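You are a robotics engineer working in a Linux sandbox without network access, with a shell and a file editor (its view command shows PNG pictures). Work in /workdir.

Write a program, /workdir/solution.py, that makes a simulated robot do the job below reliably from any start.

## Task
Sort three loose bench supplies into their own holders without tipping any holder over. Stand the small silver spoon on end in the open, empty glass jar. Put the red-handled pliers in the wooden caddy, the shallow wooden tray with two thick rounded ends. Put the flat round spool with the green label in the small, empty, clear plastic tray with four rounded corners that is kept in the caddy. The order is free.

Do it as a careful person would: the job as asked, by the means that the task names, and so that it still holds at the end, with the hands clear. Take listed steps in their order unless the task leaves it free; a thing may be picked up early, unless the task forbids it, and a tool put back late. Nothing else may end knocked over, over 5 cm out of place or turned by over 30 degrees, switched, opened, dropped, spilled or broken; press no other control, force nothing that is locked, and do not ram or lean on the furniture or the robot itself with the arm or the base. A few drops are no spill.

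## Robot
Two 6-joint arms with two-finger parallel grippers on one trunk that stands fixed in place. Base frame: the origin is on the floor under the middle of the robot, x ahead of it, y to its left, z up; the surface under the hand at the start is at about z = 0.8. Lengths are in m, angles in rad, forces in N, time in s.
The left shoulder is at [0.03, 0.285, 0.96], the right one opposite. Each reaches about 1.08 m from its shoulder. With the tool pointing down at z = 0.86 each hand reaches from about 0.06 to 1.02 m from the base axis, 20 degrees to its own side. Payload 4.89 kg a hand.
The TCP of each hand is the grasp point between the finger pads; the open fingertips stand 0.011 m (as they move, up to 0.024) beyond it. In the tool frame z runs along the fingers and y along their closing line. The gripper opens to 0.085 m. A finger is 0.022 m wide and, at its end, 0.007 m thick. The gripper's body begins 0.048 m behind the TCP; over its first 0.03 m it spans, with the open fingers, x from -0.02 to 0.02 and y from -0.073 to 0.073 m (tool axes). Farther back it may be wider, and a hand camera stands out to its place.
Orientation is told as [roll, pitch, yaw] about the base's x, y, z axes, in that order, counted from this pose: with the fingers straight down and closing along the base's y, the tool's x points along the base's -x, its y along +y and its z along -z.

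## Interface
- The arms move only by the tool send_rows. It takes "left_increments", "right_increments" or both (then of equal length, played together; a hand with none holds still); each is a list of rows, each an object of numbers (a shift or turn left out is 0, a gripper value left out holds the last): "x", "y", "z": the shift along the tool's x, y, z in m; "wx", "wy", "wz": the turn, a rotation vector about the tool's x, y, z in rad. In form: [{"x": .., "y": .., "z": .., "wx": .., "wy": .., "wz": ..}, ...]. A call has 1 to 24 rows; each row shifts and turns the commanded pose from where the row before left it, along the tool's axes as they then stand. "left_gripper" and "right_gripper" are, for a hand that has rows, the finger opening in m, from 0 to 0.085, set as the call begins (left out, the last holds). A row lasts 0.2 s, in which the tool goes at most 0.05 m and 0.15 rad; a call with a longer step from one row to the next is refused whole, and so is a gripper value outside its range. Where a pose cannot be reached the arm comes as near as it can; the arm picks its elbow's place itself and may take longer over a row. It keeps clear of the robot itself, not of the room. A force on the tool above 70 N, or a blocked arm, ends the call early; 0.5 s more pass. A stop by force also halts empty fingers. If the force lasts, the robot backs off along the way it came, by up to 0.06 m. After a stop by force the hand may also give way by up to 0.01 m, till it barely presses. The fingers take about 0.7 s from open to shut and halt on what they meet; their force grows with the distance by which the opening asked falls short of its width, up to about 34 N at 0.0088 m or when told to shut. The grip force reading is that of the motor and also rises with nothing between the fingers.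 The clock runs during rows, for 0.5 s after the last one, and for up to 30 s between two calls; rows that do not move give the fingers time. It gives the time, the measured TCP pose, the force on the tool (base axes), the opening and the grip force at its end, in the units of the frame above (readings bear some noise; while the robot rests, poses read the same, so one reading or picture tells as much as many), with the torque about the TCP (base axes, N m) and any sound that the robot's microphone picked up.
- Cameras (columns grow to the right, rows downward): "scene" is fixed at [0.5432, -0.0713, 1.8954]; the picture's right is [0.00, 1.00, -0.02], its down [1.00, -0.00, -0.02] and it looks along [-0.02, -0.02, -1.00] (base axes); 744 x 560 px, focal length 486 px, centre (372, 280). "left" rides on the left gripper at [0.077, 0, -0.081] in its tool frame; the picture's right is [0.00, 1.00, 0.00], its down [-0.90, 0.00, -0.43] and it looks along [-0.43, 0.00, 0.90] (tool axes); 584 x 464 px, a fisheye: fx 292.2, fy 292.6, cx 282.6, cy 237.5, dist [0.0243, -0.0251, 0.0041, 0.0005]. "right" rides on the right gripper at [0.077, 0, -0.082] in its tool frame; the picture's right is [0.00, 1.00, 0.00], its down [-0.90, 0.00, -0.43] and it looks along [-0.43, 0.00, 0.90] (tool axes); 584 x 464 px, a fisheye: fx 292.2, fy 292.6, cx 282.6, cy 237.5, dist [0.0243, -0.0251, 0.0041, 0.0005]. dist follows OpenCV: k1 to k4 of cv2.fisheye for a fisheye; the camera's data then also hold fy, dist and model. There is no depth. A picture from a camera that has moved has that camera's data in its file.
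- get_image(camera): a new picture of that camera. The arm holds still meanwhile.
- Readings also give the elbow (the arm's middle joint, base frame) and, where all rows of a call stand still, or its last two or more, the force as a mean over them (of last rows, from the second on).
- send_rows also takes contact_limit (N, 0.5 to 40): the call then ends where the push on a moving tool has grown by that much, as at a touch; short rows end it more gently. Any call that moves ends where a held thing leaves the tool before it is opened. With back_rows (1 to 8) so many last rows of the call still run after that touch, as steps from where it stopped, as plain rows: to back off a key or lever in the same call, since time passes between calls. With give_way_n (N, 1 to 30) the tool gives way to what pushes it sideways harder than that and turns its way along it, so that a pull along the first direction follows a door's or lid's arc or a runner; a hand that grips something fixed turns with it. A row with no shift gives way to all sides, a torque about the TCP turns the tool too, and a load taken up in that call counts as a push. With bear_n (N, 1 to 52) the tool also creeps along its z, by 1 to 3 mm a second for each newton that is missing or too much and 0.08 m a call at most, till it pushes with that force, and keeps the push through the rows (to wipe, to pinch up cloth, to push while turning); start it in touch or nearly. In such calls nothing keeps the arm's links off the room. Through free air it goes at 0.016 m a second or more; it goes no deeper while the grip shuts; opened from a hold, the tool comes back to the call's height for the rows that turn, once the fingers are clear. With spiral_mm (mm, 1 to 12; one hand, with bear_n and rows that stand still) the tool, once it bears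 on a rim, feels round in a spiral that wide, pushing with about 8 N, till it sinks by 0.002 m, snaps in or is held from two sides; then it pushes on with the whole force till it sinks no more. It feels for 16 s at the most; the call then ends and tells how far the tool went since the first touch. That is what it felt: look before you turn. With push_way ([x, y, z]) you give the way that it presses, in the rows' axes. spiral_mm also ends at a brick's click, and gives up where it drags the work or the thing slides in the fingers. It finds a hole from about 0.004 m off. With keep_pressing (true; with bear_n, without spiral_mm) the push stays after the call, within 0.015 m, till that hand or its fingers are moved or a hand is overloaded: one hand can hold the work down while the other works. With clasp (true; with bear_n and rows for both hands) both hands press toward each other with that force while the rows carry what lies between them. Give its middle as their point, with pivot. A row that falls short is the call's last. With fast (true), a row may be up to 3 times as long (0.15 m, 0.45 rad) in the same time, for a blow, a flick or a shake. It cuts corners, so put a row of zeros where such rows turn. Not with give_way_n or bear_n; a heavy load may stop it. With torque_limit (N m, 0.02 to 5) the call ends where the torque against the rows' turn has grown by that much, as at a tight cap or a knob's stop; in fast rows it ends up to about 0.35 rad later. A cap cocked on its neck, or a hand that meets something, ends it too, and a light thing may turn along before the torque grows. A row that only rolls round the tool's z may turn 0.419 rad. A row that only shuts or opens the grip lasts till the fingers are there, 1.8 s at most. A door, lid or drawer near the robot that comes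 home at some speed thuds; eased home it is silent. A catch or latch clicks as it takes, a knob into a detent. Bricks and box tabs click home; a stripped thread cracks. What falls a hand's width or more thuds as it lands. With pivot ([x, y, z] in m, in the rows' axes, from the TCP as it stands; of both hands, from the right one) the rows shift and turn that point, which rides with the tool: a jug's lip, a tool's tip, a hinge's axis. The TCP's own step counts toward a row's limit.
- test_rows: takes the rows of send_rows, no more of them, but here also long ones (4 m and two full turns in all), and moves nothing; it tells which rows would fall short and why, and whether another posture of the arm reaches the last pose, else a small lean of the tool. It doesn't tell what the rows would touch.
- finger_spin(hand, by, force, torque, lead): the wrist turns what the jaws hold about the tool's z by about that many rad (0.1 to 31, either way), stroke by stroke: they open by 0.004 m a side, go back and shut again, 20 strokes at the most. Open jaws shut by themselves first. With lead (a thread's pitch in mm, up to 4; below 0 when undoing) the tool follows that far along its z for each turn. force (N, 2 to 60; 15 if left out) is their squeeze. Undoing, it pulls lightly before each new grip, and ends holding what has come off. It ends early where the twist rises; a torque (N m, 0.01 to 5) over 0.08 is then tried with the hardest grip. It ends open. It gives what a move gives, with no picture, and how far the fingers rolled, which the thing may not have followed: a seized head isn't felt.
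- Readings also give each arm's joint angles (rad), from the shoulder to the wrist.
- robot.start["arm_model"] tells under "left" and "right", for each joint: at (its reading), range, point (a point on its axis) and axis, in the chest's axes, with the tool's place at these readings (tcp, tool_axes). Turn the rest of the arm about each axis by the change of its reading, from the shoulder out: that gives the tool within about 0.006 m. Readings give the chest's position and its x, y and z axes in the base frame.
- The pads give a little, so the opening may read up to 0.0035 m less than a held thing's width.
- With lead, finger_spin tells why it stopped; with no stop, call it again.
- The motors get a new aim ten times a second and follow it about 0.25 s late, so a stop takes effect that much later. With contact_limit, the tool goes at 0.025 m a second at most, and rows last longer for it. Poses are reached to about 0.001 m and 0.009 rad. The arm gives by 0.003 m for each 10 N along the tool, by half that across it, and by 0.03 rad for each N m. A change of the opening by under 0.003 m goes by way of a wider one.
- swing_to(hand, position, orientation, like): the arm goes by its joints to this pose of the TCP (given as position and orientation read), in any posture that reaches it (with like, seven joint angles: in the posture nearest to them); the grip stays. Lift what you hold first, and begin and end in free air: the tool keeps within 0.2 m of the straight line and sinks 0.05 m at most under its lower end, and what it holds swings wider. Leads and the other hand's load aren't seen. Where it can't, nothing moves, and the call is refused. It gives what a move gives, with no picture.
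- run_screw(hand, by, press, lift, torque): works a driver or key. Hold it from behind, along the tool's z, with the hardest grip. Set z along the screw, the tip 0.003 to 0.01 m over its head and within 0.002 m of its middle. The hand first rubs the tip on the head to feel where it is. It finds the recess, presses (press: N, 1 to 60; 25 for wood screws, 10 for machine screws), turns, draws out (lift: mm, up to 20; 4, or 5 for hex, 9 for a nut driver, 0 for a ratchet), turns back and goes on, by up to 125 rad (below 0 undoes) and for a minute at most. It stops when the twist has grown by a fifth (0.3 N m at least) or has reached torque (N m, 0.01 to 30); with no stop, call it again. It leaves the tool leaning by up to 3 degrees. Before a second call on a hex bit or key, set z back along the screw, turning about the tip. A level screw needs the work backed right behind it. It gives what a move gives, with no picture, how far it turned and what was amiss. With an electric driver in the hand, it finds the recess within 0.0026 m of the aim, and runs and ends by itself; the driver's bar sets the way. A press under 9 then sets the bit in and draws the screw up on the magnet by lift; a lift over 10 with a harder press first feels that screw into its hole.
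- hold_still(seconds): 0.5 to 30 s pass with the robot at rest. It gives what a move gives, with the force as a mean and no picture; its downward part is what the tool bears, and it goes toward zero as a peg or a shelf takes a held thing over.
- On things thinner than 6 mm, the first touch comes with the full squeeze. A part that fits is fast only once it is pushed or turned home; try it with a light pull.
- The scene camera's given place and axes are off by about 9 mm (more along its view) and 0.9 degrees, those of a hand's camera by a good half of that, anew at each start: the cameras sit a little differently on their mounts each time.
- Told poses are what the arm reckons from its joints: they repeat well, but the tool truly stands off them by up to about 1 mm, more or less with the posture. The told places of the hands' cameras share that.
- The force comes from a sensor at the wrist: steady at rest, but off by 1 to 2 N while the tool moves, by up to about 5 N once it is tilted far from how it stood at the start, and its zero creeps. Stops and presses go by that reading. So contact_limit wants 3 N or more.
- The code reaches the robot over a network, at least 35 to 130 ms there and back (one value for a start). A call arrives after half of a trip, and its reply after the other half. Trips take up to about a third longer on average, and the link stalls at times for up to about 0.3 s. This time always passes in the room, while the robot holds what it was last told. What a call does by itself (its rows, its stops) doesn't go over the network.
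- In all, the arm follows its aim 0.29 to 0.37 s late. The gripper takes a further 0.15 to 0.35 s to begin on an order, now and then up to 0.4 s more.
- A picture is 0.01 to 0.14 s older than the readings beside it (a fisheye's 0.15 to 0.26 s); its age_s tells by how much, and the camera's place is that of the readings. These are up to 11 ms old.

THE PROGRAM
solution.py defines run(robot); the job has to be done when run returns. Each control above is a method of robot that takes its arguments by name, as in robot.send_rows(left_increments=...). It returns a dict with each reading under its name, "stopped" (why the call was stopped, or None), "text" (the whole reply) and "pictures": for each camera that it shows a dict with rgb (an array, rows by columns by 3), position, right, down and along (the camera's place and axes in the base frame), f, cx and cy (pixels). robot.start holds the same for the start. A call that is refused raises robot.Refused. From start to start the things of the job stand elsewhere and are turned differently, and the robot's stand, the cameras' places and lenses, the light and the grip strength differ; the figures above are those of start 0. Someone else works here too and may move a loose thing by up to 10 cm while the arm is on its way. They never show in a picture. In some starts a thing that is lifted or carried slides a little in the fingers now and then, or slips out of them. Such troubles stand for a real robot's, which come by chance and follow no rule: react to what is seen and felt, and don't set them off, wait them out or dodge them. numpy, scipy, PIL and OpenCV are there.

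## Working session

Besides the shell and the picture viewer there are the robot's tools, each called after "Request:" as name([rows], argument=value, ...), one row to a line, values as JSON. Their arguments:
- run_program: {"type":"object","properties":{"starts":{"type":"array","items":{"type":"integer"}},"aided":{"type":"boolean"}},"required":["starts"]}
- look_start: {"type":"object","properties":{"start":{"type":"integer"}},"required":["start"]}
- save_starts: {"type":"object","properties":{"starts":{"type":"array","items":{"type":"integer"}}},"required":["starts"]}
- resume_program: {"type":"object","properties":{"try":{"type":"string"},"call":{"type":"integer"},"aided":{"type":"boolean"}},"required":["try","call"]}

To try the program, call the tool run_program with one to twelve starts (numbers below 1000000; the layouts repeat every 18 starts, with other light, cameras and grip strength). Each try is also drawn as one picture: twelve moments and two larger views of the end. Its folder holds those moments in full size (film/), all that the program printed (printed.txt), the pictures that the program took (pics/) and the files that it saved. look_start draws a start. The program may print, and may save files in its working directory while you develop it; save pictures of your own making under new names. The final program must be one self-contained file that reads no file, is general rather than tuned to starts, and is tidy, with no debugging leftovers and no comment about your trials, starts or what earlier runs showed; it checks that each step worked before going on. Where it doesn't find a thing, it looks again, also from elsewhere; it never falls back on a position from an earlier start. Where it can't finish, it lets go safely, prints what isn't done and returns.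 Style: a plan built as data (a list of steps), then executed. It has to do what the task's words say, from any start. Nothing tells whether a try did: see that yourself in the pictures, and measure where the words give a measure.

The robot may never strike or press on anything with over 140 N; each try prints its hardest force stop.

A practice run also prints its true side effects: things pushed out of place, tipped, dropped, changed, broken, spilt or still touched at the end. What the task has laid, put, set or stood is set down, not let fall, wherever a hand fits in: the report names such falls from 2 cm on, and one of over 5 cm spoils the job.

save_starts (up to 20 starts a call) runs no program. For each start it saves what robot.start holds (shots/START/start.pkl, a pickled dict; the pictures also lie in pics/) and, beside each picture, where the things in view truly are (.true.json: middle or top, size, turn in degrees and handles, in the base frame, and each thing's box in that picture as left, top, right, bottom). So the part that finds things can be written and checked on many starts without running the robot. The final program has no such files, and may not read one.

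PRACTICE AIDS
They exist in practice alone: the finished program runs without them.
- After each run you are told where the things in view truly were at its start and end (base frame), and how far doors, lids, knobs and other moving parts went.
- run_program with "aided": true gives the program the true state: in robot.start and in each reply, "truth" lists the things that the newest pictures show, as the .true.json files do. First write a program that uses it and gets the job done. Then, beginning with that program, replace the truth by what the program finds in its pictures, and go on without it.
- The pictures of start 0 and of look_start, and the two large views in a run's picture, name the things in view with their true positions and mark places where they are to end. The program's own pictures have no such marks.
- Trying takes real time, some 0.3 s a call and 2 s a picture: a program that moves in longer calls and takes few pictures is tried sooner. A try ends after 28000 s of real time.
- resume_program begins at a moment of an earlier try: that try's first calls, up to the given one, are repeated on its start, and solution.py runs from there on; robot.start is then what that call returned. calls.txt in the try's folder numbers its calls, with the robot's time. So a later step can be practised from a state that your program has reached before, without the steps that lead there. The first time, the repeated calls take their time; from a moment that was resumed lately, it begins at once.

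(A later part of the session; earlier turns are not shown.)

```bash
cd /workdir && cat src/70_plan.py
```

```text
# ---------------------------------------------------------------- ways to take and to put

Grasp = collections.namedtuple("Grasp", "cost pose opening width direct")
HOVER, LIFT = 0.07, 0.048
BLOCKED = np.inf
MIDWAY = frame([0.55, -0.15, BENCH + 0.3], DOWN)


def grasp_at(x, side, pitch, width, height):
    """The tool's pose in a thing's frame that pinches it at x, with the shut fingertips at this height."""
    axes, tip = tool_axes(side, pitch), fingertip(width)
    position = [x, 0, 0] - axes @ [-0.006 * np.clip(pitch / rad(25), -1, 1), 0, tip - 0.003]
    position[2] = height + tip * np.cos(pitch) + 0.011 * abs(np.sin(pitch))
    return frame(position, axes)


def spool_grasps():
    """The spool can go into the tray if the upright fingers hold its upper half only."""
    for side, pitch, (opening, cost) in itertools.product(range(0, 360, 10), (0, -15, 15, -30, 30), ((0.083, 0), (0.072, 2))):
        yield Grasp(cost + abs(pitch) / 10, grasp_at(0, rad(side), rad(pitch), 0.064, 0.0 if pitch else 0.0045),
                    opening, 0.064, pitch == 0)


def pliers_grasps():
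    sites = ((0.002, 0.048, 0), (-0.02, 0.051, 1.5), (-0.042, 0.052, 4))
    for (x, width, cost), side, pitch, skew, slack in itertools.product(
            sites, (0, 180), range(-40, 51, 10), (0, -6, 6, -12, 12), (0.02, 0.011)):
        cost += abs(pitch) / 8 + (skew / 7) ** 2 + side / 360 + (slack < 0.015)
        yield Grasp(cost, grasp_at(x, rad(side + skew), rad(pitch), width, 0.0), width + slack, width, True)


def shutting_grasps():
    """Open pliers are narrowest at the front ends of their handles."""
    for (x, opening), side, pitch, skew in itertools.product(((0.012, 0.083), (0.02, 0.078)), (0, 180),
                                                             range(-50, 51, 10), (0, -8, 8)):
        yield Grasp(100 * x + (pitch / 20) ** 2 + (skew / 7) ** 2,
                    grasp_at(x, rad(side + skew), rad(pitch), 0.046, 0.002), opening, 0.046, False)


def spoon_grasps():
    """The spoon can go into the jar if it is held by the stem, with the hand leaning away from the bowl."""
    for x, side, pitch, skew in itertools.product((-0.019, -0.024, -0.031, -0.008, 0.008), (0, 180), range(-30, 41, 7),
                                                  (0, -6, 6, -12, 12)):
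        direct = x < -0.015 and side == 0 and pitch > 10
        cost = (skew / 7) ** 2 + (((pitch - 22) / 12) ** 2 + ((x + 0.015) / 0.005) ** 2 if direct
                                  else (pitch / 20) ** 2 + 8 + 100 * abs(x))
        yield Grasp(cost, grasp_at(x, rad(side + skew), rad(pitch), 0.006, 0.0), 0.024, 0.006, direct)


GRASPS = {thing: sorted(ways(), key=lambda grasp: grasp.cost)
          for thing, ways in ((SPOOL, spool_grasps), (PLIERS, pliers_grasps), (SPOON, spoon_grasps))}


def in_jar(jar, bearing, lean, off):
    """The spoon standing in the jar with its hollow toward a bearing and its stem so far off the neck's middle."""
    axes = turn(UP * bearing) @ turn([0, np.pi / 2 - lean, 0])
    tip = jar + UP * JAR_FLOOR + heading(bearing) * ((JAR_HEIGHT - JAR_FLOOR) * np.tan(lean) - off)
    return frame(tip - axes @ [0.071, 0, 0.009], axes)


def crowding(gap, ample=0.015):
    return BLOCKED if gap < 0.002 else (max(0.0, ample - gap) / 0.005) ** 2


def backed(tool, distance):
    return shifted(tool, -distance * tool[:3, 2])


def cheapest(options):
    return min(options, key=lambda option: option[0], default=(BLOCKED, None))


class Planner:
    """Chooses poses and ways of the hand that keep clear of everything but the thing that it handles."""

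    def __init__(self, linkage, points, poses, thing=None):
        self.linkage, self.poses, self.thing = linkage, poses, thing
        self.flat = height_map(points)
        bodies = [apply(pose, other.body) for other, pose in poses.items() if other is not thing]
        self.space = Space(np.maximum(solid_relief(points), height_map(np.vstack(bodies))))

    def gap(self, tool, width, grasp=None, leeway=0.0):
        """The least distance from the arm, the hand and what it holds to anything else."""
        spheres = self.linkage.spheres(tool, leeway)
        if spheres is None:
            return -1.0
        local = hand_points(round(width, 3))
        points = apply(tool, local)
        gaps = [self.space.clearance(points).min(), points[local[:, 2] < -0.02, 2].min() - BENCH,
                np.minimum(self.space.clearance(spheres), spheres[:, 2] - BENCH - 0.08).min() - self.linkage.RADIUS - 0.01]
        if grasp is not None:
            points = apply(tool @ inv(grasp), self.thing.outline)
            gaps += [self.space.clearance(points).min(), points[:, 2].min() - BENCH]
        return min(gaps)

    def approach_cost(self, tool, width, way=None):
        """How awkward it is to bring the hand to a pose, along the fingers or along another way."""
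        gap = self.gap(tool, width)
        for offset in [] if gap < 0 else [-HOVER * tool[:3, 2]] + ([] if way is None else [way]):
            gap = min(gap, *(self.gap(shifted(tool, share * offset), width) for share in (0.35, 1)))
        return crowding(gap) + 0.03 * self.linkage.twist(tool) ** 2

    def route(self, start, goal, width, grasp=None):
        """The lowest clear way to a goal: up, across and down."""
        def raised(pose, z):
            pose = shifted(pose, UP * (z - pose[2, 3]))
            inward = unit((self.linkage.foot - pose[:3, 3]) * [1, 1, 0])
            tries = (shifted(pose, inward * pull) for pull in np.arange(0, 0.1, 0.01))
            return next((each for each in tries if self.linkage.spheres(each) is not None), pose)

        for detour, rise in itertools.product(([], [MIDWAY]), np.arange(0, 0.3, 0.015)):
            corners = [raised(pose, max(start[2, 3], goal[2, 3]) + rise) for pose in (start, *detour, goal)]
            if all(self.gap(pose, width, grasp, 1) > 0.017
                   for a, b in zip(corners, corners[1:]) for pose in self.linkage.line(a, b, 0.02)):
                return [*corners, goal]
        raise Trouble("there is no clear way for the hand")

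    def spool_places(self, grasp):
        """Over the tray, with the fingers as far off the caddy's walls as can be and the camera toward its middle."""
        poses = [frame(self.poses[TRAY][:3, 3] + 0.055 * UP, turn(UP * angle)) for angle in rad(np.arange(0, 360, 2))]
        tools = [inv(self.poses[CADDY]) @ pose @ grasp for pose in poses]
        fingers = np.array(box(-0.011, 0.011, -0.044, 0.044))
        rooms = [min(0.012, (CADDY_INSIDE - abs(apply(tool, fingers)[:, :2])).min()) for tool in tools]
        places = [(2000 * (max(rooms) - room) + 10 * np.hypot(*(tool @ CAMERA)[:2, 3]), pose, 0.01 * UP)
                  for pose, tool, room in zip(poses, tools, rooms)]
        return sorted(places, key=lambda place: place[0])

    def pliers_places(self, grasp):
        """On the caddy's floor, where there is most room."""
        caddy, spots = self.poses[CADDY], []
        shifts = np.mgrid[-0.06:0.061:0.004, -0.08:0.081:0.004, CADDY_FLOOR - BENCH:1].reshape(3, -1).T
        body = np.vstack([PLIERS.outline[:90], PLIERS.body[::29]])
        for angle in rad(np.arange(0, 360, 5)):
            points = body @ turn(UP * angle).T + shifts[:, None]
            walls = (CADDY_INSIDE - abs(points[..., :2])).min((1, 2))
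            inside = walls > 0.005
            points = apply(caddy, points[inside])
            gaps = self.space.floor_clearance(points)
            costs = ((np.maximum(0.012 - gaps.min(1), 0) / 0.006) ** 2 + (np.maximum(0.014 - walls[inside], 0) / 0.004) ** 2
                     + 60 * (gaps < 0.002).mean(1) + 30 * (self.flat[ROOM.cells(points)] > 0).mean(1))
            spots += [(cost, caddy @ frame(shift, turn(UP * angle)), LIFT * UP)
                      for cost, shift in zip(costs, shifts[inside]) if cost < 12]
        return sorted(spots, key=lambda spot: spot[0])[:400]

    def spoon_places(self, grasp):
        """Bowl down on the middle of the jar's floor, or just over it, with the stem near the neck's far side."""
        jar = self.poses[JAR][:3, 3]
        for (lean, cost), rise, bearing in itertools.product(((rad(13), 0), (rad(18), 2)), (0, 0.004, 0.008),
                                                             rad(np.arange(0, 360, 10))):
            handle = apply(in_jar(jar, bearing, rad(30), 0.02), SPOON.outline[SPOON.outline[:, 0] < -0.04])
            cost_here = cost + 400 * rise + min(4, crowding(self.space.clearance(handle).min()))
            yield cost_here, shifted(in_jar(jar, bearing, lean, 0.014), rise * UP), (0.088 - rise) * UP

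    def place(self, grasp, width):
        """The cost of the best pose in the thing's holder, that pose, and the way back out."""
        places = {SPOOL: self.spool_places, PLIERS: self.pliers_places, SPOON: self.spoon_places}[self.thing]
        best = (BLOCKED, None, None)
        for cost, pose, way in places(grasp):
            if cost < best[0]:
                best = cheapest([best, (cost + self.approach_cost(pose @ grasp, width + 0.006, way), pose, way)])
        return best

    def spare_place(self, grasp, width, spots):
        """A bare spot of the bench, between the given ones, from which the thing is easy to take."""
        random, ideal, options = np.random.default_rng(0), GRASPS[self.thing][0], []
        unmarked = ROOM.cell * cv2.distanceTransform(np.uint8(self.flat == 0), cv2.DIST_L2, 5)
        for shares in random.dirichlet(np.full(len(spots), 0.5), 2500):
            pose = frame(shares @ spots + [*random.normal(0, 0.015, 2), 0], turn(UP * random.uniform(0, 2 * np.pi)))
            points = apply(pose, self.thing.outline)
            room = min(self.space.floor_clearance(points).min(), unmarked[ROOM.cells(points)].min() + 0.005)
            if room > 0.01 and len(options) < 250:
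                distance = np.linalg.norm(pose[:3, 3] - self.poses[self.thing][:3, 3])
                options.append((crowding(room, 0.025) + 5 * distance + self.approach_cost(pose @ grasp, width + 0.015)
                                + 2 * self.approach_cost(pose @ ideal.pose, ideal.opening), pose))
        return cheapest(options)

    def reachable(self, grasps):
        """Those of the grasps that the hand can make, with their costs; less deep only if need be."""
        pose = self.poses[self.thing]
        ground = max(BENCH, apply(pose, self.thing.outline)[:, 2].min()) - 0.0015
        for rise in (0, 0.003, 0.006):
            raised = (grasp._replace(pose=shifted(grasp.pose, rise * UP)) for grasp in grasps)
            options = [(grasp.cost + self.approach_cost(pose @ grasp.pose, grasp.opening), grasp) for grasp in raised
                       if apply(pose @ grasp.pose, hand_points(grasp.width))[:, 2].min() > ground]
            if cheapest(options)[0] < BLOCKED:
                return sorted((option for option in options if option[0] < BLOCKED), key=lambda option: option[0])
        raise DeadEnd(f"the hand cannot get at the {self.thing.name}")

    def grasp(self):
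        """The best grasp; it is not direct if the thing has to be set aside and taken anew."""
        best, options = (BLOCKED, None), self.reachable(GRASPS[self.thing])
        for cost, grasp in [option for option in options if option[1].direct][:6]:
            if cost < best[0] - 3:
                best = cheapest([best, (cost + self.place(grasp.pose, grasp.width)[0], grasp)])
        dbg("  grasp options", len(options), "direct", round(best[0], 1), "any", round(options[0][0], 1))  #DEV
        return best[1] if best[0] < options[0][0] + 14 else options[0][1]._replace(direct=False)
```

```bash
cd /workdir && cat src/60_things.py
```

```text
# ---------------------------------------------------------------- the things (lengths in mm)
# A thing's frame lies in the surface that it rests on; x runs toward the bowl or the jaws.

@dataclasses.dataclass(eq=False)
class Thing:
    name: str
    rough: list         # cues that answer from some way off
    fine: list
    least: float        # the rating from which it counts as found
    prisms: list        # its body, as outlines with heights
    turns: np.ndarray   # the headings to try
    cell: float = 0.002
    rest: float = BENCH

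    def body(self):
        """Points all over its top."""
        clouds = []
        for outline, height in self.prisms:
            corners = np.int32(np.round(outline))[:, :2]
            low = corners.min(0)
            area = cv2.fillPoly(np.zeros(corners.max(0) - low + 1, np.uint8), [(corners - low)[:, ::-1]], 1)
            clouds.append(np.c_[low + np.argwhere(area), np.full(area.sum(), height)])
        return np.vstack(clouds) / 1000

    def outline(self):
        """Points round its top and its bottom."""
        return np.vstack([trace([*outline, outline[0]], 90)[0] * [1, 1, 0] + z * UP
                          for outline, height in self.prisms for z in (0, height)]) / 1000


def rounded_box(x, y, radius, z):
    corners = [np.array([sx * (x - radius), sy * (y - radius), 0]) for sx, sy in ((1, 1), (-1, 1), (-1, -1), (1, -1))]
    path = [corner + p for k, corner in enumerate(corners) for p in circle(radius, z)[28 * k:28 * k + 29]]
    return path + path[:1]


def box(x0, x1, y0, y1, z=0):
    return [(x0, y0, z), (x1, y0, z), (x1, y1, z), (x0, y1, z)]


def both(path):
    return path, mirrored(path)


BOWL = [(47.5 + 23.5 * np.cos(a), 14.2 * np.sin(a) * (1 - 0.08 * np.cos(a)), 10.5) for a in np.linspace(-2.8, 2.8, 40)]
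STEM = [(-67, 0, 2), (-45, 0, 3), (0, 0, 11), (19, 0, 13)]
GRIP = [(-82, 14.5, 9), (-45, 14.5, 9), (-20, 12.5, 9), (0, 9.5, 9), (10, 7, 9), (17, 7.5, 9), (18, 19, 9),
        (10, 22.5, 9), (-15, 24.7, 9), (-45, 26.5, 9), (-82, 25.5, 9), (-82, 14.5, 9)]
FLANK = [*GRIP[6:10], (-87, 26, 9)]
JAWS = [(30, -13, 8), (35, -12, 8), (70, -12, 8), (87, -6, 8), (87, 6, 8), (70, 12, 8), (35, 12, 8), (30, 13, 8)]
HINGE = np.array([49, 0, 0])
HOLLOW = [(47.5 + 14 * np.cos(a), 7 * np.sin(a), 8) for a in np.linspace(0, 2 * np.pi, 20)]
HALO = [(-80, 0, 0), (-76, -14, 0), (10, -14, 0), (28, -24, 0), (60, -25, 0), (82, -10, 0), (82, 0, 0)]
NECK = [(-68, -4.2, 2), (-45, -4, 3), (0, -2.4, 11), (19, -2, 13)]

CADDY_CUES = [c for s in (1, -1) for c in
              cue(yellower, 5, [(185 * s, -110 * s, 30), (185 * s, 110 * s, 30)], 14)
              + cue(yellower, 4, [(115 * s, 115 * s, 35), (-115 * s, 115 * s, 35)], 14)
              + crossed(edge, 3, [(121 * s, -95 * s, 30), (121 * s, 95 * s, 30)], 14, 0.6)
              + crossed(edge, 2.5, [(115 * s, 105 * s, 35), (-115 * s, 105 * s, 35)], 14)]
CADDY_FLOOR, CADDY_INSIDE = BENCH + 0.005, np.array([0.121, 0.105])
JAR_FLOOR, JAR_HEIGHT = 0.004, 0.078
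TRAY_HEIGHT = 0.013


def hinged(path, gape):
    """A path on the pliers when their handles stand so far apart."""
    return [HINGE + turn(UP * gape / 2 * np.sign(y * x)) @ [x, y, z] for x, y, z in np.array(path) - HINGE]


def pliers(gape):
    grips, jaws = both(hinged(GRIP, gape)), hinged(JAWS, gape)
    flanks = both(hinged(FLANK, gape))
    return Thing(
        "pliers",
        rough=[c for side in grips for c in cue(redder, 4, side, 24)] + crossed(edge, 3, jaws, 14),
        fine=[c for side in grips for c in cue(redder, 2, side, 40)] + crossed(edge, 2, jaws, 30),
        least=0.3 if gape else 0.33, prisms=[(flanks[0] + flanks[1] + jaws, 17)], turns=rad(np.arange(0, 360, 5)))


SPOOL = Thing(
    "spool",
    rough=cue(greener, 6, circle(31, 12), 24) + cue(greener, 5, circle(9, 12)[::-1], 8, 0.4),
    fine=crossed(light, 3, circle(28.3, 12), 28, along=1) + cue(greener, 2, circle(32, 12), 28, 0.7),
    least=0.2, prisms=[(circle(32.5, 0), 12)], turns=np.zeros(1))
PLIERS = pliers(0)
GAPING = [pliers(gape) for gape in rad(np.arange(6, 31, 4))]
SPOON_RIM = (crossed(edge, 1.3, BOWL, 40, 2) + crossed(stripe, 5.5, STEM, 24, 0.4)
             + [c for side in both(NECK) for c in crossed(edge, 1.2, side, 16, 0.3)])
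SPOON = Thing(
    "spoon",
    rough=crossed(edge, 2, BOWL, 24, 2) + crossed(stripe, 6, STEM, 16, 0.7)
    + crossed(busy, 3, HOLLOW, 8, 0.5, 1) + crossed(busy, 3, HALO + mirrored(HALO), 24, -0.6, 1),
    fine=SPOON_RIM + cue(other_hue, 8, BOWL, 16, -0.4)
    + crossed(busy, 3, HOLLOW, 16, 0.5, 1) + crossed(busy, 2.5, HALO + mirrored(HALO), 40, -0.6, 1),
    least=0.26, prisms=[(NECK + BOWL + mirrored(NECK), 13)], turns=rad(np.arange(0, 360, 5)), cell=0.0018)
JAR = Thing(
    "jar",
    rough=crossed(faint_stripe, 3, circle(23.7, 62), 24)
    + cue(tinted, 3, circle(29.5, 6), 24, 0.5) + cue(tinted, 3, circle(29.5, 48), 24, 0.5),
    fine=crossed(faint_stripe, 2.5, circle(23.7, 62), 48)
    + cue(tinted, 2, circle(29.5, 6), 36, 0.5) + cue(tinted, 2, circle(29.5, 48), 36, 0.5),
    least=0.19, prisms=[(circle(31, 0), 60), (circle(25, 0) + circle(19, 0), 78)], turns=np.zeros(1), cell=0.0015)
TRAY = Thing(
    "tray",
    rough=crossed(light, 3, rounded_box(35.3, 34.3, 11, 13), 48),
    fine=crossed(light, 2, rounded_box(35.3, 34.3, 11, 13), 80),
    least=0.09, prisms=[(rounded_box(36.5, 35.5, 12, 0), 13)], turns=rad(np.arange(0, 180, 4)),
    cell=0.001, rest=CADDY_FLOOR)
CADDY = Thing(
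    "caddy", rough=CADDY_CUES, fine=CADDY_CUES, least=0.3, turns=rad(np.arange(0, 180, 2)), cell=0.003,
    prisms=[(box(*side * np.array(extent)), top) for side in (1, -1) for *extent, top in
            ((-121, 121, 105, 115, 35), (121, 185, -120, 120, 45), (128, 178, -120, 120, 56))])
BOARD_CUES = (cue(yellower, 4, box(-130, 0, -15.5, 15.5, 140), 40) + cue(yellower, 6, [(0, -12, 140), (0, 12, 140)], 6, 0.5)
              + crossed(edge, 3, box(-130, 0, -15.5, 15.5, 140), 40) + crossed(edge, 3, [(0, -12, 140), (0, 12, 140)], 6, 0.5))
BOARD = Thing("backboard", rough=BOARD_CUES, fine=BOARD_CUES, least=0.25, turns=rad(np.arange(70, 111, 2)), cell=0.003,
              prisms=[(box(-600, 2, -18, 18), 140)])
CLEANER_CUES = cue(redder, 5, circle(74, 118)[::-1], 48)
CLEANER = Thing("cleaner", rough=CLEANER_CUES, fine=CLEANER_CUES, least=0.14, turns=np.zeros(1), cell=0.003,
                prisms=[(circle(80, 0), 120)])


def nearest(views, position, count):
    """The views that show a place best."""
    around = position + np.array([circle(0.035, 0.01)[::14]])
    shares = [(view.sample(around)[1] * view.worth(around)).mean() for view in views]
    return [views[k] for k in np.argsort(shares)[::-1][:count] if shares[k] > 0]


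def refine(thing, views, pose, spread, cues=None, loyalty=0.002):
    """The pose near a given one that fits best, and its rating; a round thing keeps its heading."""
    spread, start = np.array(spread), pose
    if len(thing.turns) == 1:
        spread[5] = 0
    if spread[:3].max() > 0.0025 and not cues:
        pose = fit(thing.rough, views, pose, spread, 5)[0]
        spread = np.minimum(spread, [0.002, 0.002, 0.003, 0.05, 0.05, 0.04])
    if thing is not SPOOL:
        return fit(cues or thing.fine, views, pose, spread, loyalty=loyalty)
    pose = fit(thing.fine[-1:], views, pose, spread, 5)[0]
    spins = np.array([pose @ frame(0, turn(UP * angle)) for angle in np.arange(12) * np.pi / 168])
    pose, rating = fit(thing.fine, views, spins[rate(thing.fine, views, spins).argmax()], spread / 2 + [0, 0, 0, 0, 0, 0.02])
    return pose @ frame(0, turn(-UP * yaw(inv(start) @ pose))), rating


def settle(thing, views, pose, shift=0.002):
    """The same for a thing that lies level."""
    return refine(thing, nearest(views, pose[:3, 3], 4), pose, [shift, shift, 0, 0, 0, 0.04])


def propped(thing, views, pose):
    """The same for a thing that may lie on top of others."""
    pose = fit(thing.rough, views, shifted(pose, 0.012 * UP), [0.006, 0.006, 0.012, 0.25, 0.12, 0.06], 8)[0]
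    return refine(thing, views, pose, [0.002, 0.002, 0.003, 0.08, 0.04, 0.03])


def candidates(thing, views, low, high):
    """Poses in a region that a thing may have, with their ratings."""
    poses = scan(thing.rough, views, Grid(low, high, thing.cell), thing.rest, thing.turns, 7 if thing is SPOON else 4)
    return [settle(thing, views, pose) for pose in poses]


def apart(thing, first, second):
    """How far any part of a thing lies from itself in two poses."""
    return np.linalg.norm(apply(first - second, thing.outline), axis=1).max()
```

```bash
cd /workdir && cat src/30_view.py src/40_map.py src/50_fit.py; cat ed.py lg.sh build.sh; ls runs | tail -20
```

```text
# ---------------------------------------------------------------- pictures

def hand_boxes(width):
    """The gripper as boxes (low corner, high corner) in the tool frame; the last two are its camera."""
    half, tip = width / 2, fingertip(width)
    boxes = []
    for inner, outer, deep, front, back in ((half, half + 0.011, 0.011, tip, tip - 0.012),
                                            (half, half + 0.015, 0.011, tip - 0.012, tip - 0.036),
                                            (half * 0.8, half + 0.034, 0.017, tip - 0.036, tip - 0.058),
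                                            (half * 0.4, 0.05 + half * 0.6, 0.019, tip - 0.058, tip - 0.078),
                                            (0, 0.065 + half * 0.2, 0.02, tip - 0.078, -0.09)):
        boxes += [((-deep, inner, back), (deep, outer, front)), ((-deep, -outer, back), (deep, -inner, front))]
    return np.array(boxes + [((-0.02, -0.03, -0.1), (0.02, 0.03, -0.046)),
                             ((-0.034, -0.036, -0.15), (0.036, 0.036, -0.098)),
                             ((-0.056, -0.018, -0.12), (-0.03, 0.018, -0.08)),
                             ((0.03, -0.01, -0.125), (0.075, 0.01, -0.095)),
                             ((0.06, -0.021, -0.115), (0.103, 0.021, -0.072))])


@functools.lru_cache(None)
def hand_points(width):
    """Points all over the gripper, in the tool frame."""
    clouds = []
    for low, high in hand_boxes(width):
        spacing = 0.007 if high[2] > -0.02 else 0.014
        ticks = [np.linspace(a, b, 2 + int((b - a) / spacing)) for a, b in zip(low, high)]
        grid = np.stack(np.meshgrid(*ticks, indexing="ij"), -1).reshape(-1, 3)
        clouds.append(grid[((grid == low) | (grid == high)).sum(1) >= 1])
    return np.vstack(clouds)


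class View:
    """A picture of a hand camera with the poses of camera and tool."""

    def __init__(self, picture, width, mount):
        self.rgb = np.ascontiguousarray(picture["rgb"])
        self.logs = cv2.GaussianBlur(np.log(self.rgb.astype(np.float32) + 20), (0, 0), 0.8)
        self.focal = np.float32([picture["f"], picture["fy"]])
        self.centre = np.float32([picture["cx"], picture["cy"]])
        self.dist = np.float32(picture["dist"])
        self.told = camera_pose(picture)
        self.tool, self.width = self.told @ inv(CAMERA), width
        self.correct(mount)

    def correct(self, mount):
        """Apply the error of the camera's mount: a shift and a turn in the camera's own axes."""
        self.origin, self.axes = apply(self.told, mount[:3]), self.told[:3, :3] @ turn(mount[3:])
        rows, columns = self.rgb.shape[:2]
        v, u = np.mgrid[:rows, :columns]
        clear = (np.hypot(u - self.centre[0], v - self.centre[1]) < 0.96 * self.focal[0]).astype(np.uint8)
        clear[[0, -1]], clear[:, [0, -1]] = 0, 0
        for low, high in hand_boxes(self.width)[:-2]:
            corners = np.array(list(itertools.product(*np.linspace(low - 0.001, high + 0.001, 3).T)))
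            outline = self.project(apply(self.tool, corners))
            cv2.fillConvexPoly(clear, cv2.convexHull(outline.astype(np.int32)), 0)
        self.clear = clear

    def stretch(self, angle):
        s = angle * angle
        return 1 + s * (self.dist[0] + s * (self.dist[1] + s * (self.dist[2] + s * self.dist[3])))

    def project(self, points):
        local = (np.float32(points) - np.float32(self.origin)) @ np.float32(self.axes)
        across = np.hypot(local[..., 0], local[..., 1]) + 1e-9
        angle = np.arctan2(across, local[..., 2])
        return local[..., :2] * (angle * self.stretch(angle) / across)[..., None] * self.focal + self.centre

    def rays(self, pixels):
        """Directions in the camera's own axes."""
        flat = (pixels - self.centre) / self.focal
        radius = np.linalg.norm(flat, axis=-1, keepdims=True) + 1e-12
        angle = radius
        for _ in range(6):
            angle = radius / self.stretch(angle)
        return np.concatenate([flat * np.sin(angle) / radius, np.cos(angle)], -1)

    def sample(self, points, image=None):
        """The picture at a 2D array of points, and where it shows the room, not the gripper."""
        pixels = self.project(points)
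        return (cv2.remap(self.rgb if image is None else image, pixels, None, cv2.INTER_LINEAR),
                cv2.remap(self.clear, pixels, None, cv2.INTER_NEAREST) > 0)

    def worth(self, points):
        """How much this view counts for these points: the nearer, the more."""
        rays = points - np.float32(self.origin)
        return (0.1 / dot(rays, rays)) ** 3

    def gaze(self):
        """Where the middle of the picture lies on the bench."""
        return self.origin + self.axes[:, 2] * (BENCH - self.origin[2]) / min(self.axes[2, 2], -0.5)


class Grid:
    """A level raster; rows run along x and columns along y."""

    def __init__(self, low, high, cell):
        self.low, self.cell = np.array(low[:2], float), cell
        self.shape = tuple(np.ceil((np.array(high[:2]) - self.low) / cell).astype(int) + 1)
        self.xy = self.low + cell * np.stack(np.mgrid[:self.shape[0], :self.shape[1]], -1)

    @classmethod
    def around(cls, centre, reach, cell):
        return cls(centre[:2] - reach, centre[:2] + reach, cell)

    def at(self, z):
        return np.dstack([self.xy, np.broadcast_to(z, self.shape)])

    def cells(self, points):
        index = np.clip(np.round((points[..., :2] - self.low) / self.cell).astype(int), 0, np.array(self.shape) - 1)
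        return index[..., 0], index[..., 1]


def match_views(views):
    """Features seen in two views: the views' numbers and the rays in each camera's axes."""
    sift, found = cv2.SIFT_create(1500, contrastThreshold=0.015), []
    for view in views:
        grid = Grid.around(view.gaze(), 0.36, 0.0009)
        colour, clear = view.sample(grid.at(BENCH + 0.01))
        keys, codes = sift.detectAndCompute(cv2.cvtColor(colour, cv2.COLOR_RGB2GRAY),
                                            cv2.erode(clear.astype(np.uint8), np.ones((25, 25))))
        spots = grid.low + grid.cell * (np.array([key.pt[::-1] for key in keys]).reshape(-1, 2) - 0.25)
        found.append((spots, view.rays(view.project(np.c_[spots, np.full(len(spots), BENCH + 0.01)])), codes))
    pairs = []
    for (i, a), (j, b) in itertools.combinations(enumerate(found), 2):
        if min(len(a[0]), len(b[0])) > 1:
            pairs += [(i, j, *a[1][m.queryIdx], *b[1][m.trainIdx])
                      for m, second in cv2.BFMatcher().knnMatch(a[2], b[2], k=2)
                      if m.distance < 0.72 * second.distance
                      and np.linalg.norm(a[0][m.queryIdx] - b[0][m.trainIdx]) < 0.04]
    return np.array(pairs).reshape(-1, 8)


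def calibrate(views):
    """The error of the camera's mount that makes the rays to shared features meet."""
    pairs = match_views(views)
    if len(pairs) < 60:
        raise Trouble("the views share too few features to calibrate the camera")
    first, second = pairs[:, :2].astype(int).T
    told = np.array([view.told for view in views])
    origins, axes = told[:, :3, 3], told[:, :3, :3]

    def gaps(mount):
        turned, moved = axes @ turn(mount[3:]), origins + axes @ mount[:3]
        a = np.einsum("nij,nj->ni", turned[first], pairs[:, 2:5])
        b = np.einsum("nij,nj->ni", turned[second], pairs[:, 5:8])
        base = moved[second] - moved[first]
        scale = np.hypot(np.linalg.norm(np.cross(base, a), axis=1), np.linalg.norm(np.cross(base, b), axis=1))
        return (base * np.cross(a, b)).sum(1) / scale

    mount = np.zeros(6)
    for tolerance in (0.02, 0.004, 0.0012):
        mount = least_squares(gaps, mount, loss="cauchy", f_scale=tolerance, x_scale=0.01).x
    dbg("mount", np.round(mount * 1e3, 1), len(pairs), "px", round(np.median(abs(gaps(mount))) * 292, 2))  #DEV
    return mount


# ---------------------------------------------------------------- what stands in the way

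def edge_points(view, partners):
    """The places in the room of a view's edges, found by sweeping a level plane through them."""
    def logs(some):
        return cv2.GaussianBlur(np.log(some.rgb.astype(np.float32) + 20), (0, 0), 1.2)

    def window(a, b):
        return cv2.blur(cv2.transform(a * b, np.ones((1, 3))), (5, 5))

    def detail(image):
        fine = image - cv2.GaussianBlur(image, (0, 0), 1.5)
        return fine / np.sqrt(window(fine, fine) + 0.025 ** 2)[..., None]

    v, u = np.mgrid[:view.rgb.shape[0]:2, :view.rgb.shape[1]:2]
    rays = (view.rays(np.dstack([u, v])) @ view.axes.T).astype(np.float32)
    usable = (cv2.erode(view.clear[::2, ::2], np.ones((5, 5))) > 0) & (rays[..., 2] < -0.5)
    rays /= np.minimum(rays[..., 2:], -0.1)
    own = logs(view)[::2, ::2]
    slope = np.sqrt(sum((cv2.Sobel(own, -1, dx, 1 - dx) ** 2).sum(2) for dx in (0, 1)))
    usable &= slope > 0.75 * cv2.dilate(slope, np.ones((5, 5)))
    own, images = detail(own), [logs(partner) for partner in partners]
    levels = BENCH + np.arange(-0.02, 0.2, 0.004)
    scores = []
    for z in levels:
        samples = [partner.sample(view.origin + rays * (z - view.origin[2]), image)
                   for partner, image in zip(partners, images)]
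        scores.append(np.sort([(window(own, detail(seen)) * clear)[usable] for seen, clear in samples], 0)[-2])
    scores = np.array(scores)
    level, best = scores.argmax(0), scores.max(0)
    rival = np.where(abs(np.arange(len(levels))[:, None] - level) > 3, scores, -1).max(0)
    sure = (best > 0.5) & (best > rival + 0.15) & (level > 0) & (level < len(levels) - 1)
    return view.origin + rays[usable][sure] * (levels[level[sure], None] - view.origin[2])


def relief_points(row):
    """Points on what stands on the bench, each confirmed from another view of the row."""
    clouds = [edge_points(view, [row[j] for j in sorted(range(len(row)), key=lambda j: abs(j - i))[1:4]])
              for i, view in enumerate(row)]
    kept = []
    for i, cloud in enumerate(clouds):
        others = cKDTree(np.vstack(clouds[:i] + clouds[i + 1:]))
        kept.append(cloud[others.query(cloud, k=3)[0][:, -1] < 0.008])
    return np.vstack(kept)



ROOM = Grid((0.0, -0.7), (1.3, 0.6), 0.002)


def height_map(points):
    heights = np.zeros(ROOM.shape, np.float32)
    np.maximum.at(heights, ROOM.cells(points), points[:, 2])
    return heights


def solid_relief(points):
    """Heights over the bench, with the gaps between the edges of tall things filled."""
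    heights = height_map(points[points[:, 2] > BENCH + 0.006])
    closed = cv2.morphologyEx(heights, cv2.MORPH_CLOSE, cv2.getStructuringElement(cv2.MORPH_ELLIPSE, (21, 21)))
    return np.where(closed > BENCH + 0.03, closed, heights)


class Space:
    """Distances to the columns of a height map."""

    TOPS = np.float32(BENCH + np.r_[0.01:0.0599:0.005, 0.06:0.21:0.01])

    def __init__(self, heights):
        self.gaps = ROOM.cell * np.dstack([
            np.minimum(cv2.distanceTransform(np.uint8(heights <= below + 1e-4), cv2.DIST_L2, 5), 500)
            for below in (BENCH, *self.TOPS[:-1])])

    def clearance(self, points):
        above = np.maximum(np.float32(points[..., 2:]) - self.TOPS, 0)
        return np.sqrt((self.gaps[ROOM.cells(points)] ** 2 + above ** 2).min(-1))

    def floor_clearance(self, points):
        return self.gaps[..., 0][ROOM.cells(points)]

# ---------------------------------------------------------------- finding a shape in pictures
# A cue tests three colours in a row (a, b, c; logarithms) at many places of a thing.

def soft(value, scale):
    return value / (abs(value) + scale)


def dot(a, b):
    return np.einsum("...i,...i->...", a, b)


def blend(colours, *weights):
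    return colours @ np.float32(weights)


def edge(a, b, c):
    return soft(np.sqrt(dot(a - c, a - c)), 0.3)


def stripe(a, b, c):
    return soft(np.sqrt(np.maximum(dot(b - a, b - c), 0)), 0.2)


def faint_stripe(a, b, c):
    return soft(np.sqrt(np.maximum(dot(b - a, b - c), 0)), 0.06)


def busy(a, b, c):
    return soft(dot(a + c - 2 * b, a + c - 2 * b), 0.022)


def other_hue(a, b, c):
    return soft(dot(a - c, a - c) - blend(a - c, 1, 1, 1) ** 2 / 3, 0.04)


def light(a, b, c):
    return soft(np.maximum(np.minimum(blend(b - a, 1, 1, 1), blend(b - c, 1, 1, 1)), 0), 0.4)


def redder(a, b, c):
    return soft(blend(a - c, 1, -1, 0), 0.4)


def greener(a, b, c):
    return soft(blend(a - c, -0.7, 1, -0.3), 0.1)


def tinted(a, b, c):
    tint = blend(a - c, -0.5, 1, -0.5) / 0.03
    return 1.4 * tint / (1 + tint * tint)


def yellower(a, b, c):
    return soft(blend(a - c, 0.5, 0.5, -1), 0.3)


Cue = collections.namedtuple("Cue", "test reach points normals weight")


def trace(path, count):
    """Evenly spread points on a path, and the normals to its right."""
    path = np.array(path, float)
    run = np.r_[0, np.cumsum(np.linalg.norm(np.diff(path, axis=0), axis=1))]
    ahead, behind = (np.stack([np.interp((np.arange(count) + 0.5 + side) / count * run[-1], run, column)
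                               for column in path.T], 1) for side in (0.02, -0.02))
    return (ahead + behind) / 2, unit(np.cross(ahead - behind, UP))


def cue(test, reach, path, count, weight=1.0):
    """A test across a path (in mm) that has the inside to its left."""
    points, normals = trace(path, count)
    return [Cue(test, reach / 1000, points / 1000, normals, weight)]


def crossed(test, reach, path, count, weight=1.0, along=-1.0):
    """A test across a path and along it; a line answers only across, clutter both ways."""
    across, = cue(test, reach, path, count, weight)
    return [across, across._replace(normals=np.cross(UP, across.normals), weight=along * weight)]


def circle(radius, z):
    return [radius * heading(angle) + z * UP for angle in np.linspace(0, 2 * np.pi, 113)]


def mirrored(path):
    return [(x, -y, z) for x, y, z in reversed(path)]


def rate(cues, views, poses):
    """How well the views bear out each of the poses, from 0 to about 1."""
    probes = np.vstack([c.points + side * c.reach * c.normals for c in cues for side in (-1, 0, 1)])
    points = (probes @ poses[:, :3, :3].transpose(0, 2, 1) + poses[:, None, :3, 3]).astype(np.float32)
    ends = np.cumsum([len(c.points) for c in cues for _ in range(3)])[:-1]
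    total, seen = np.zeros((2, len(cues), len(poses)))
    for view in views:
        colours, clear = (np.split(part, ends, 1) for part in view.sample(points, view.logs))
        for k, c in enumerate(cues):
            visible = clear[3 * k] & clear[3 * k + 2]
            total[k] += (c.test(*colours[3 * k:3 * k + 3]) * visible).mean(1)
            seen[k] += visible.mean(1)
    weights = np.array([c.weight for c in cues])
    return weights @ (total / np.maximum(seen, 0.6)) / weights[weights > 0].sum()


def fit(cues, views, pose, spread, rounds=12, loyalty=0.002):
    """The best pose near a given one, and its rating; spread is in its own axes, as shifts and turns."""
    def varied(steps):
        changes = np.tile(np.eye(4), (len(steps), 1, 1))
        changes[:, :3, :3], changes[:, :3, 3] = turn(steps[:, 3:] * spread[3:]), steps[:, :3] * spread[:3]
        return pose @ changes

    spread, random = np.array(spread), np.random.default_rng(0)
    middle, scatter = np.zeros(6), np.eye(6)
    for _ in range(rounds):
        steps = np.vstack([middle, random.multivariate_normal(middle, scatter, 40 * np.count_nonzero(spread))])
        merit = rate(cues, views, varied(steps)) - loyalty * dot(steps, steps)
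        best = steps[np.argsort(-merit)[:len(steps) // 10]]
        scatter = 0.75 * np.cov(best.T) + 0.2 * scatter
        middle = best.mean(0)
    found = varied(middle[None])
    return found[0], rate(cues, views, found)[0]


def scan(cues, views, grid, z, angles, count):
    """The most promising level poses all over a grid."""
    def moved(image, offset):
        return np.roll(image, -np.round(offset[:2] / grid.cell).astype(int), (0, 1))

    directions = [heading(angle) for angle in np.arange(16) * np.pi / 8]
    answers = {}
    for test, reach, level in {(c.test, c.reach, round(c.points[:, 2].mean(), 3)) for c in cues}:
        total, seen = np.zeros((16, *grid.shape), np.float32), np.full(grid.shape, 1e-3, np.float32)
        for view in views:
            points = grid.at(z + level).astype(np.float32)
            colours, clear = view.sample(points, view.logs)
            weight = ndimage.minimum_filter(clear, 2 * int(reach / grid.cell) + 3) * view.worth(points)
            for k, direction in enumerate(directions[:8]):
                a, c = moved(colours, -reach * direction), moved(colours, reach * direction)
                total[k] += weight * test(a, colours, c)
                total[k + 8] += weight * test(c, colours, a)
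            seen += weight
        answers[test, reach, level] = total / seen
    best, best_angle = np.full(grid.shape, -1.0, np.float32), np.zeros(grid.shape)
    for angle in angles:
        score, turned = np.zeros(grid.shape, np.float32), turn(UP * angle)
        for c in cues:
            maps = answers[c.test, c.reach, round(c.points[:, 2].mean(), 3)]
            ways = np.argmax(c.normals @ turned.T @ np.transpose(directions), 1)
            score += c.weight / len(ways) * sum(moved(maps[k], turned @ p) for k, p in zip(ways, c.points))
        best_angle[score > best] = angle
        best = np.maximum(best, score)
    peaks = np.argwhere(best == ndimage.maximum_filter(best, int(0.03 / grid.cell)))
    peaks = sorted(map(tuple, peaks), key=lambda peak: -best[peak])[:count]
    scan.last = best, [round(float(best[p]), 2) for p in peaks]  #DEV
    return [frame([*grid.xy[peak], z], turn(UP * best_angle[peak])) for peak in peaks]
def sub(f,a,b):
    f='/workdir/src/'+f; s=open(f).read(); assert s.count(a)==1,(f,s.count(a),a); open(f,'w').write(s.replace(a,b))
def between(f,a,b,new):
    f='/workdir/src/'+f; s=open(f).read(); i=s.index(a); j=s.index(b,i) if b else len(s); open(f,'w').write(s[:i]+new+s[j:])
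#!/bin/bash
# condensed log: lg.sh RUN [pattern]
grep -v "^  look" runs/$1/log.txt | grep -v "^  move . [0-9]*  \[.*t [0-9.]*  *$" | grep -v "^  move .* touch .*t [0-9.]*  *$" | sed -e 's/ err \[\([^]]*\)\] \[[^]]*\]/ err [\1]/' -e 's/stopped in row \([0-9]*\) (right hand): the force on the tool changed.*/TOUCH/' -e 's/stopped in row \([0-9]*\) (right hand): the held thing left.*/LEFT row \1/' -e 's/  */ /g' -e "s/\[ /[/g" -e 's/ \]/]/g' -e 's/-0\. /0 /g' -e 's/\([0-9]\)\. /\1 /g' | grep -- "${2:-.}" | cut -c1-150
#!/bin/bash
cd /workdir; cat src/[0-9]*.py > sol_dev.py
005_start15
005_start17
005_start5
005_start8
006_start13
007_start13
007_start18
007_start28
008_start19
008_start20
008_start21
008_start22
008_start23
008_start24
009_start19
009_start20
009_start21
009_start22
009_start24
009_start28
```

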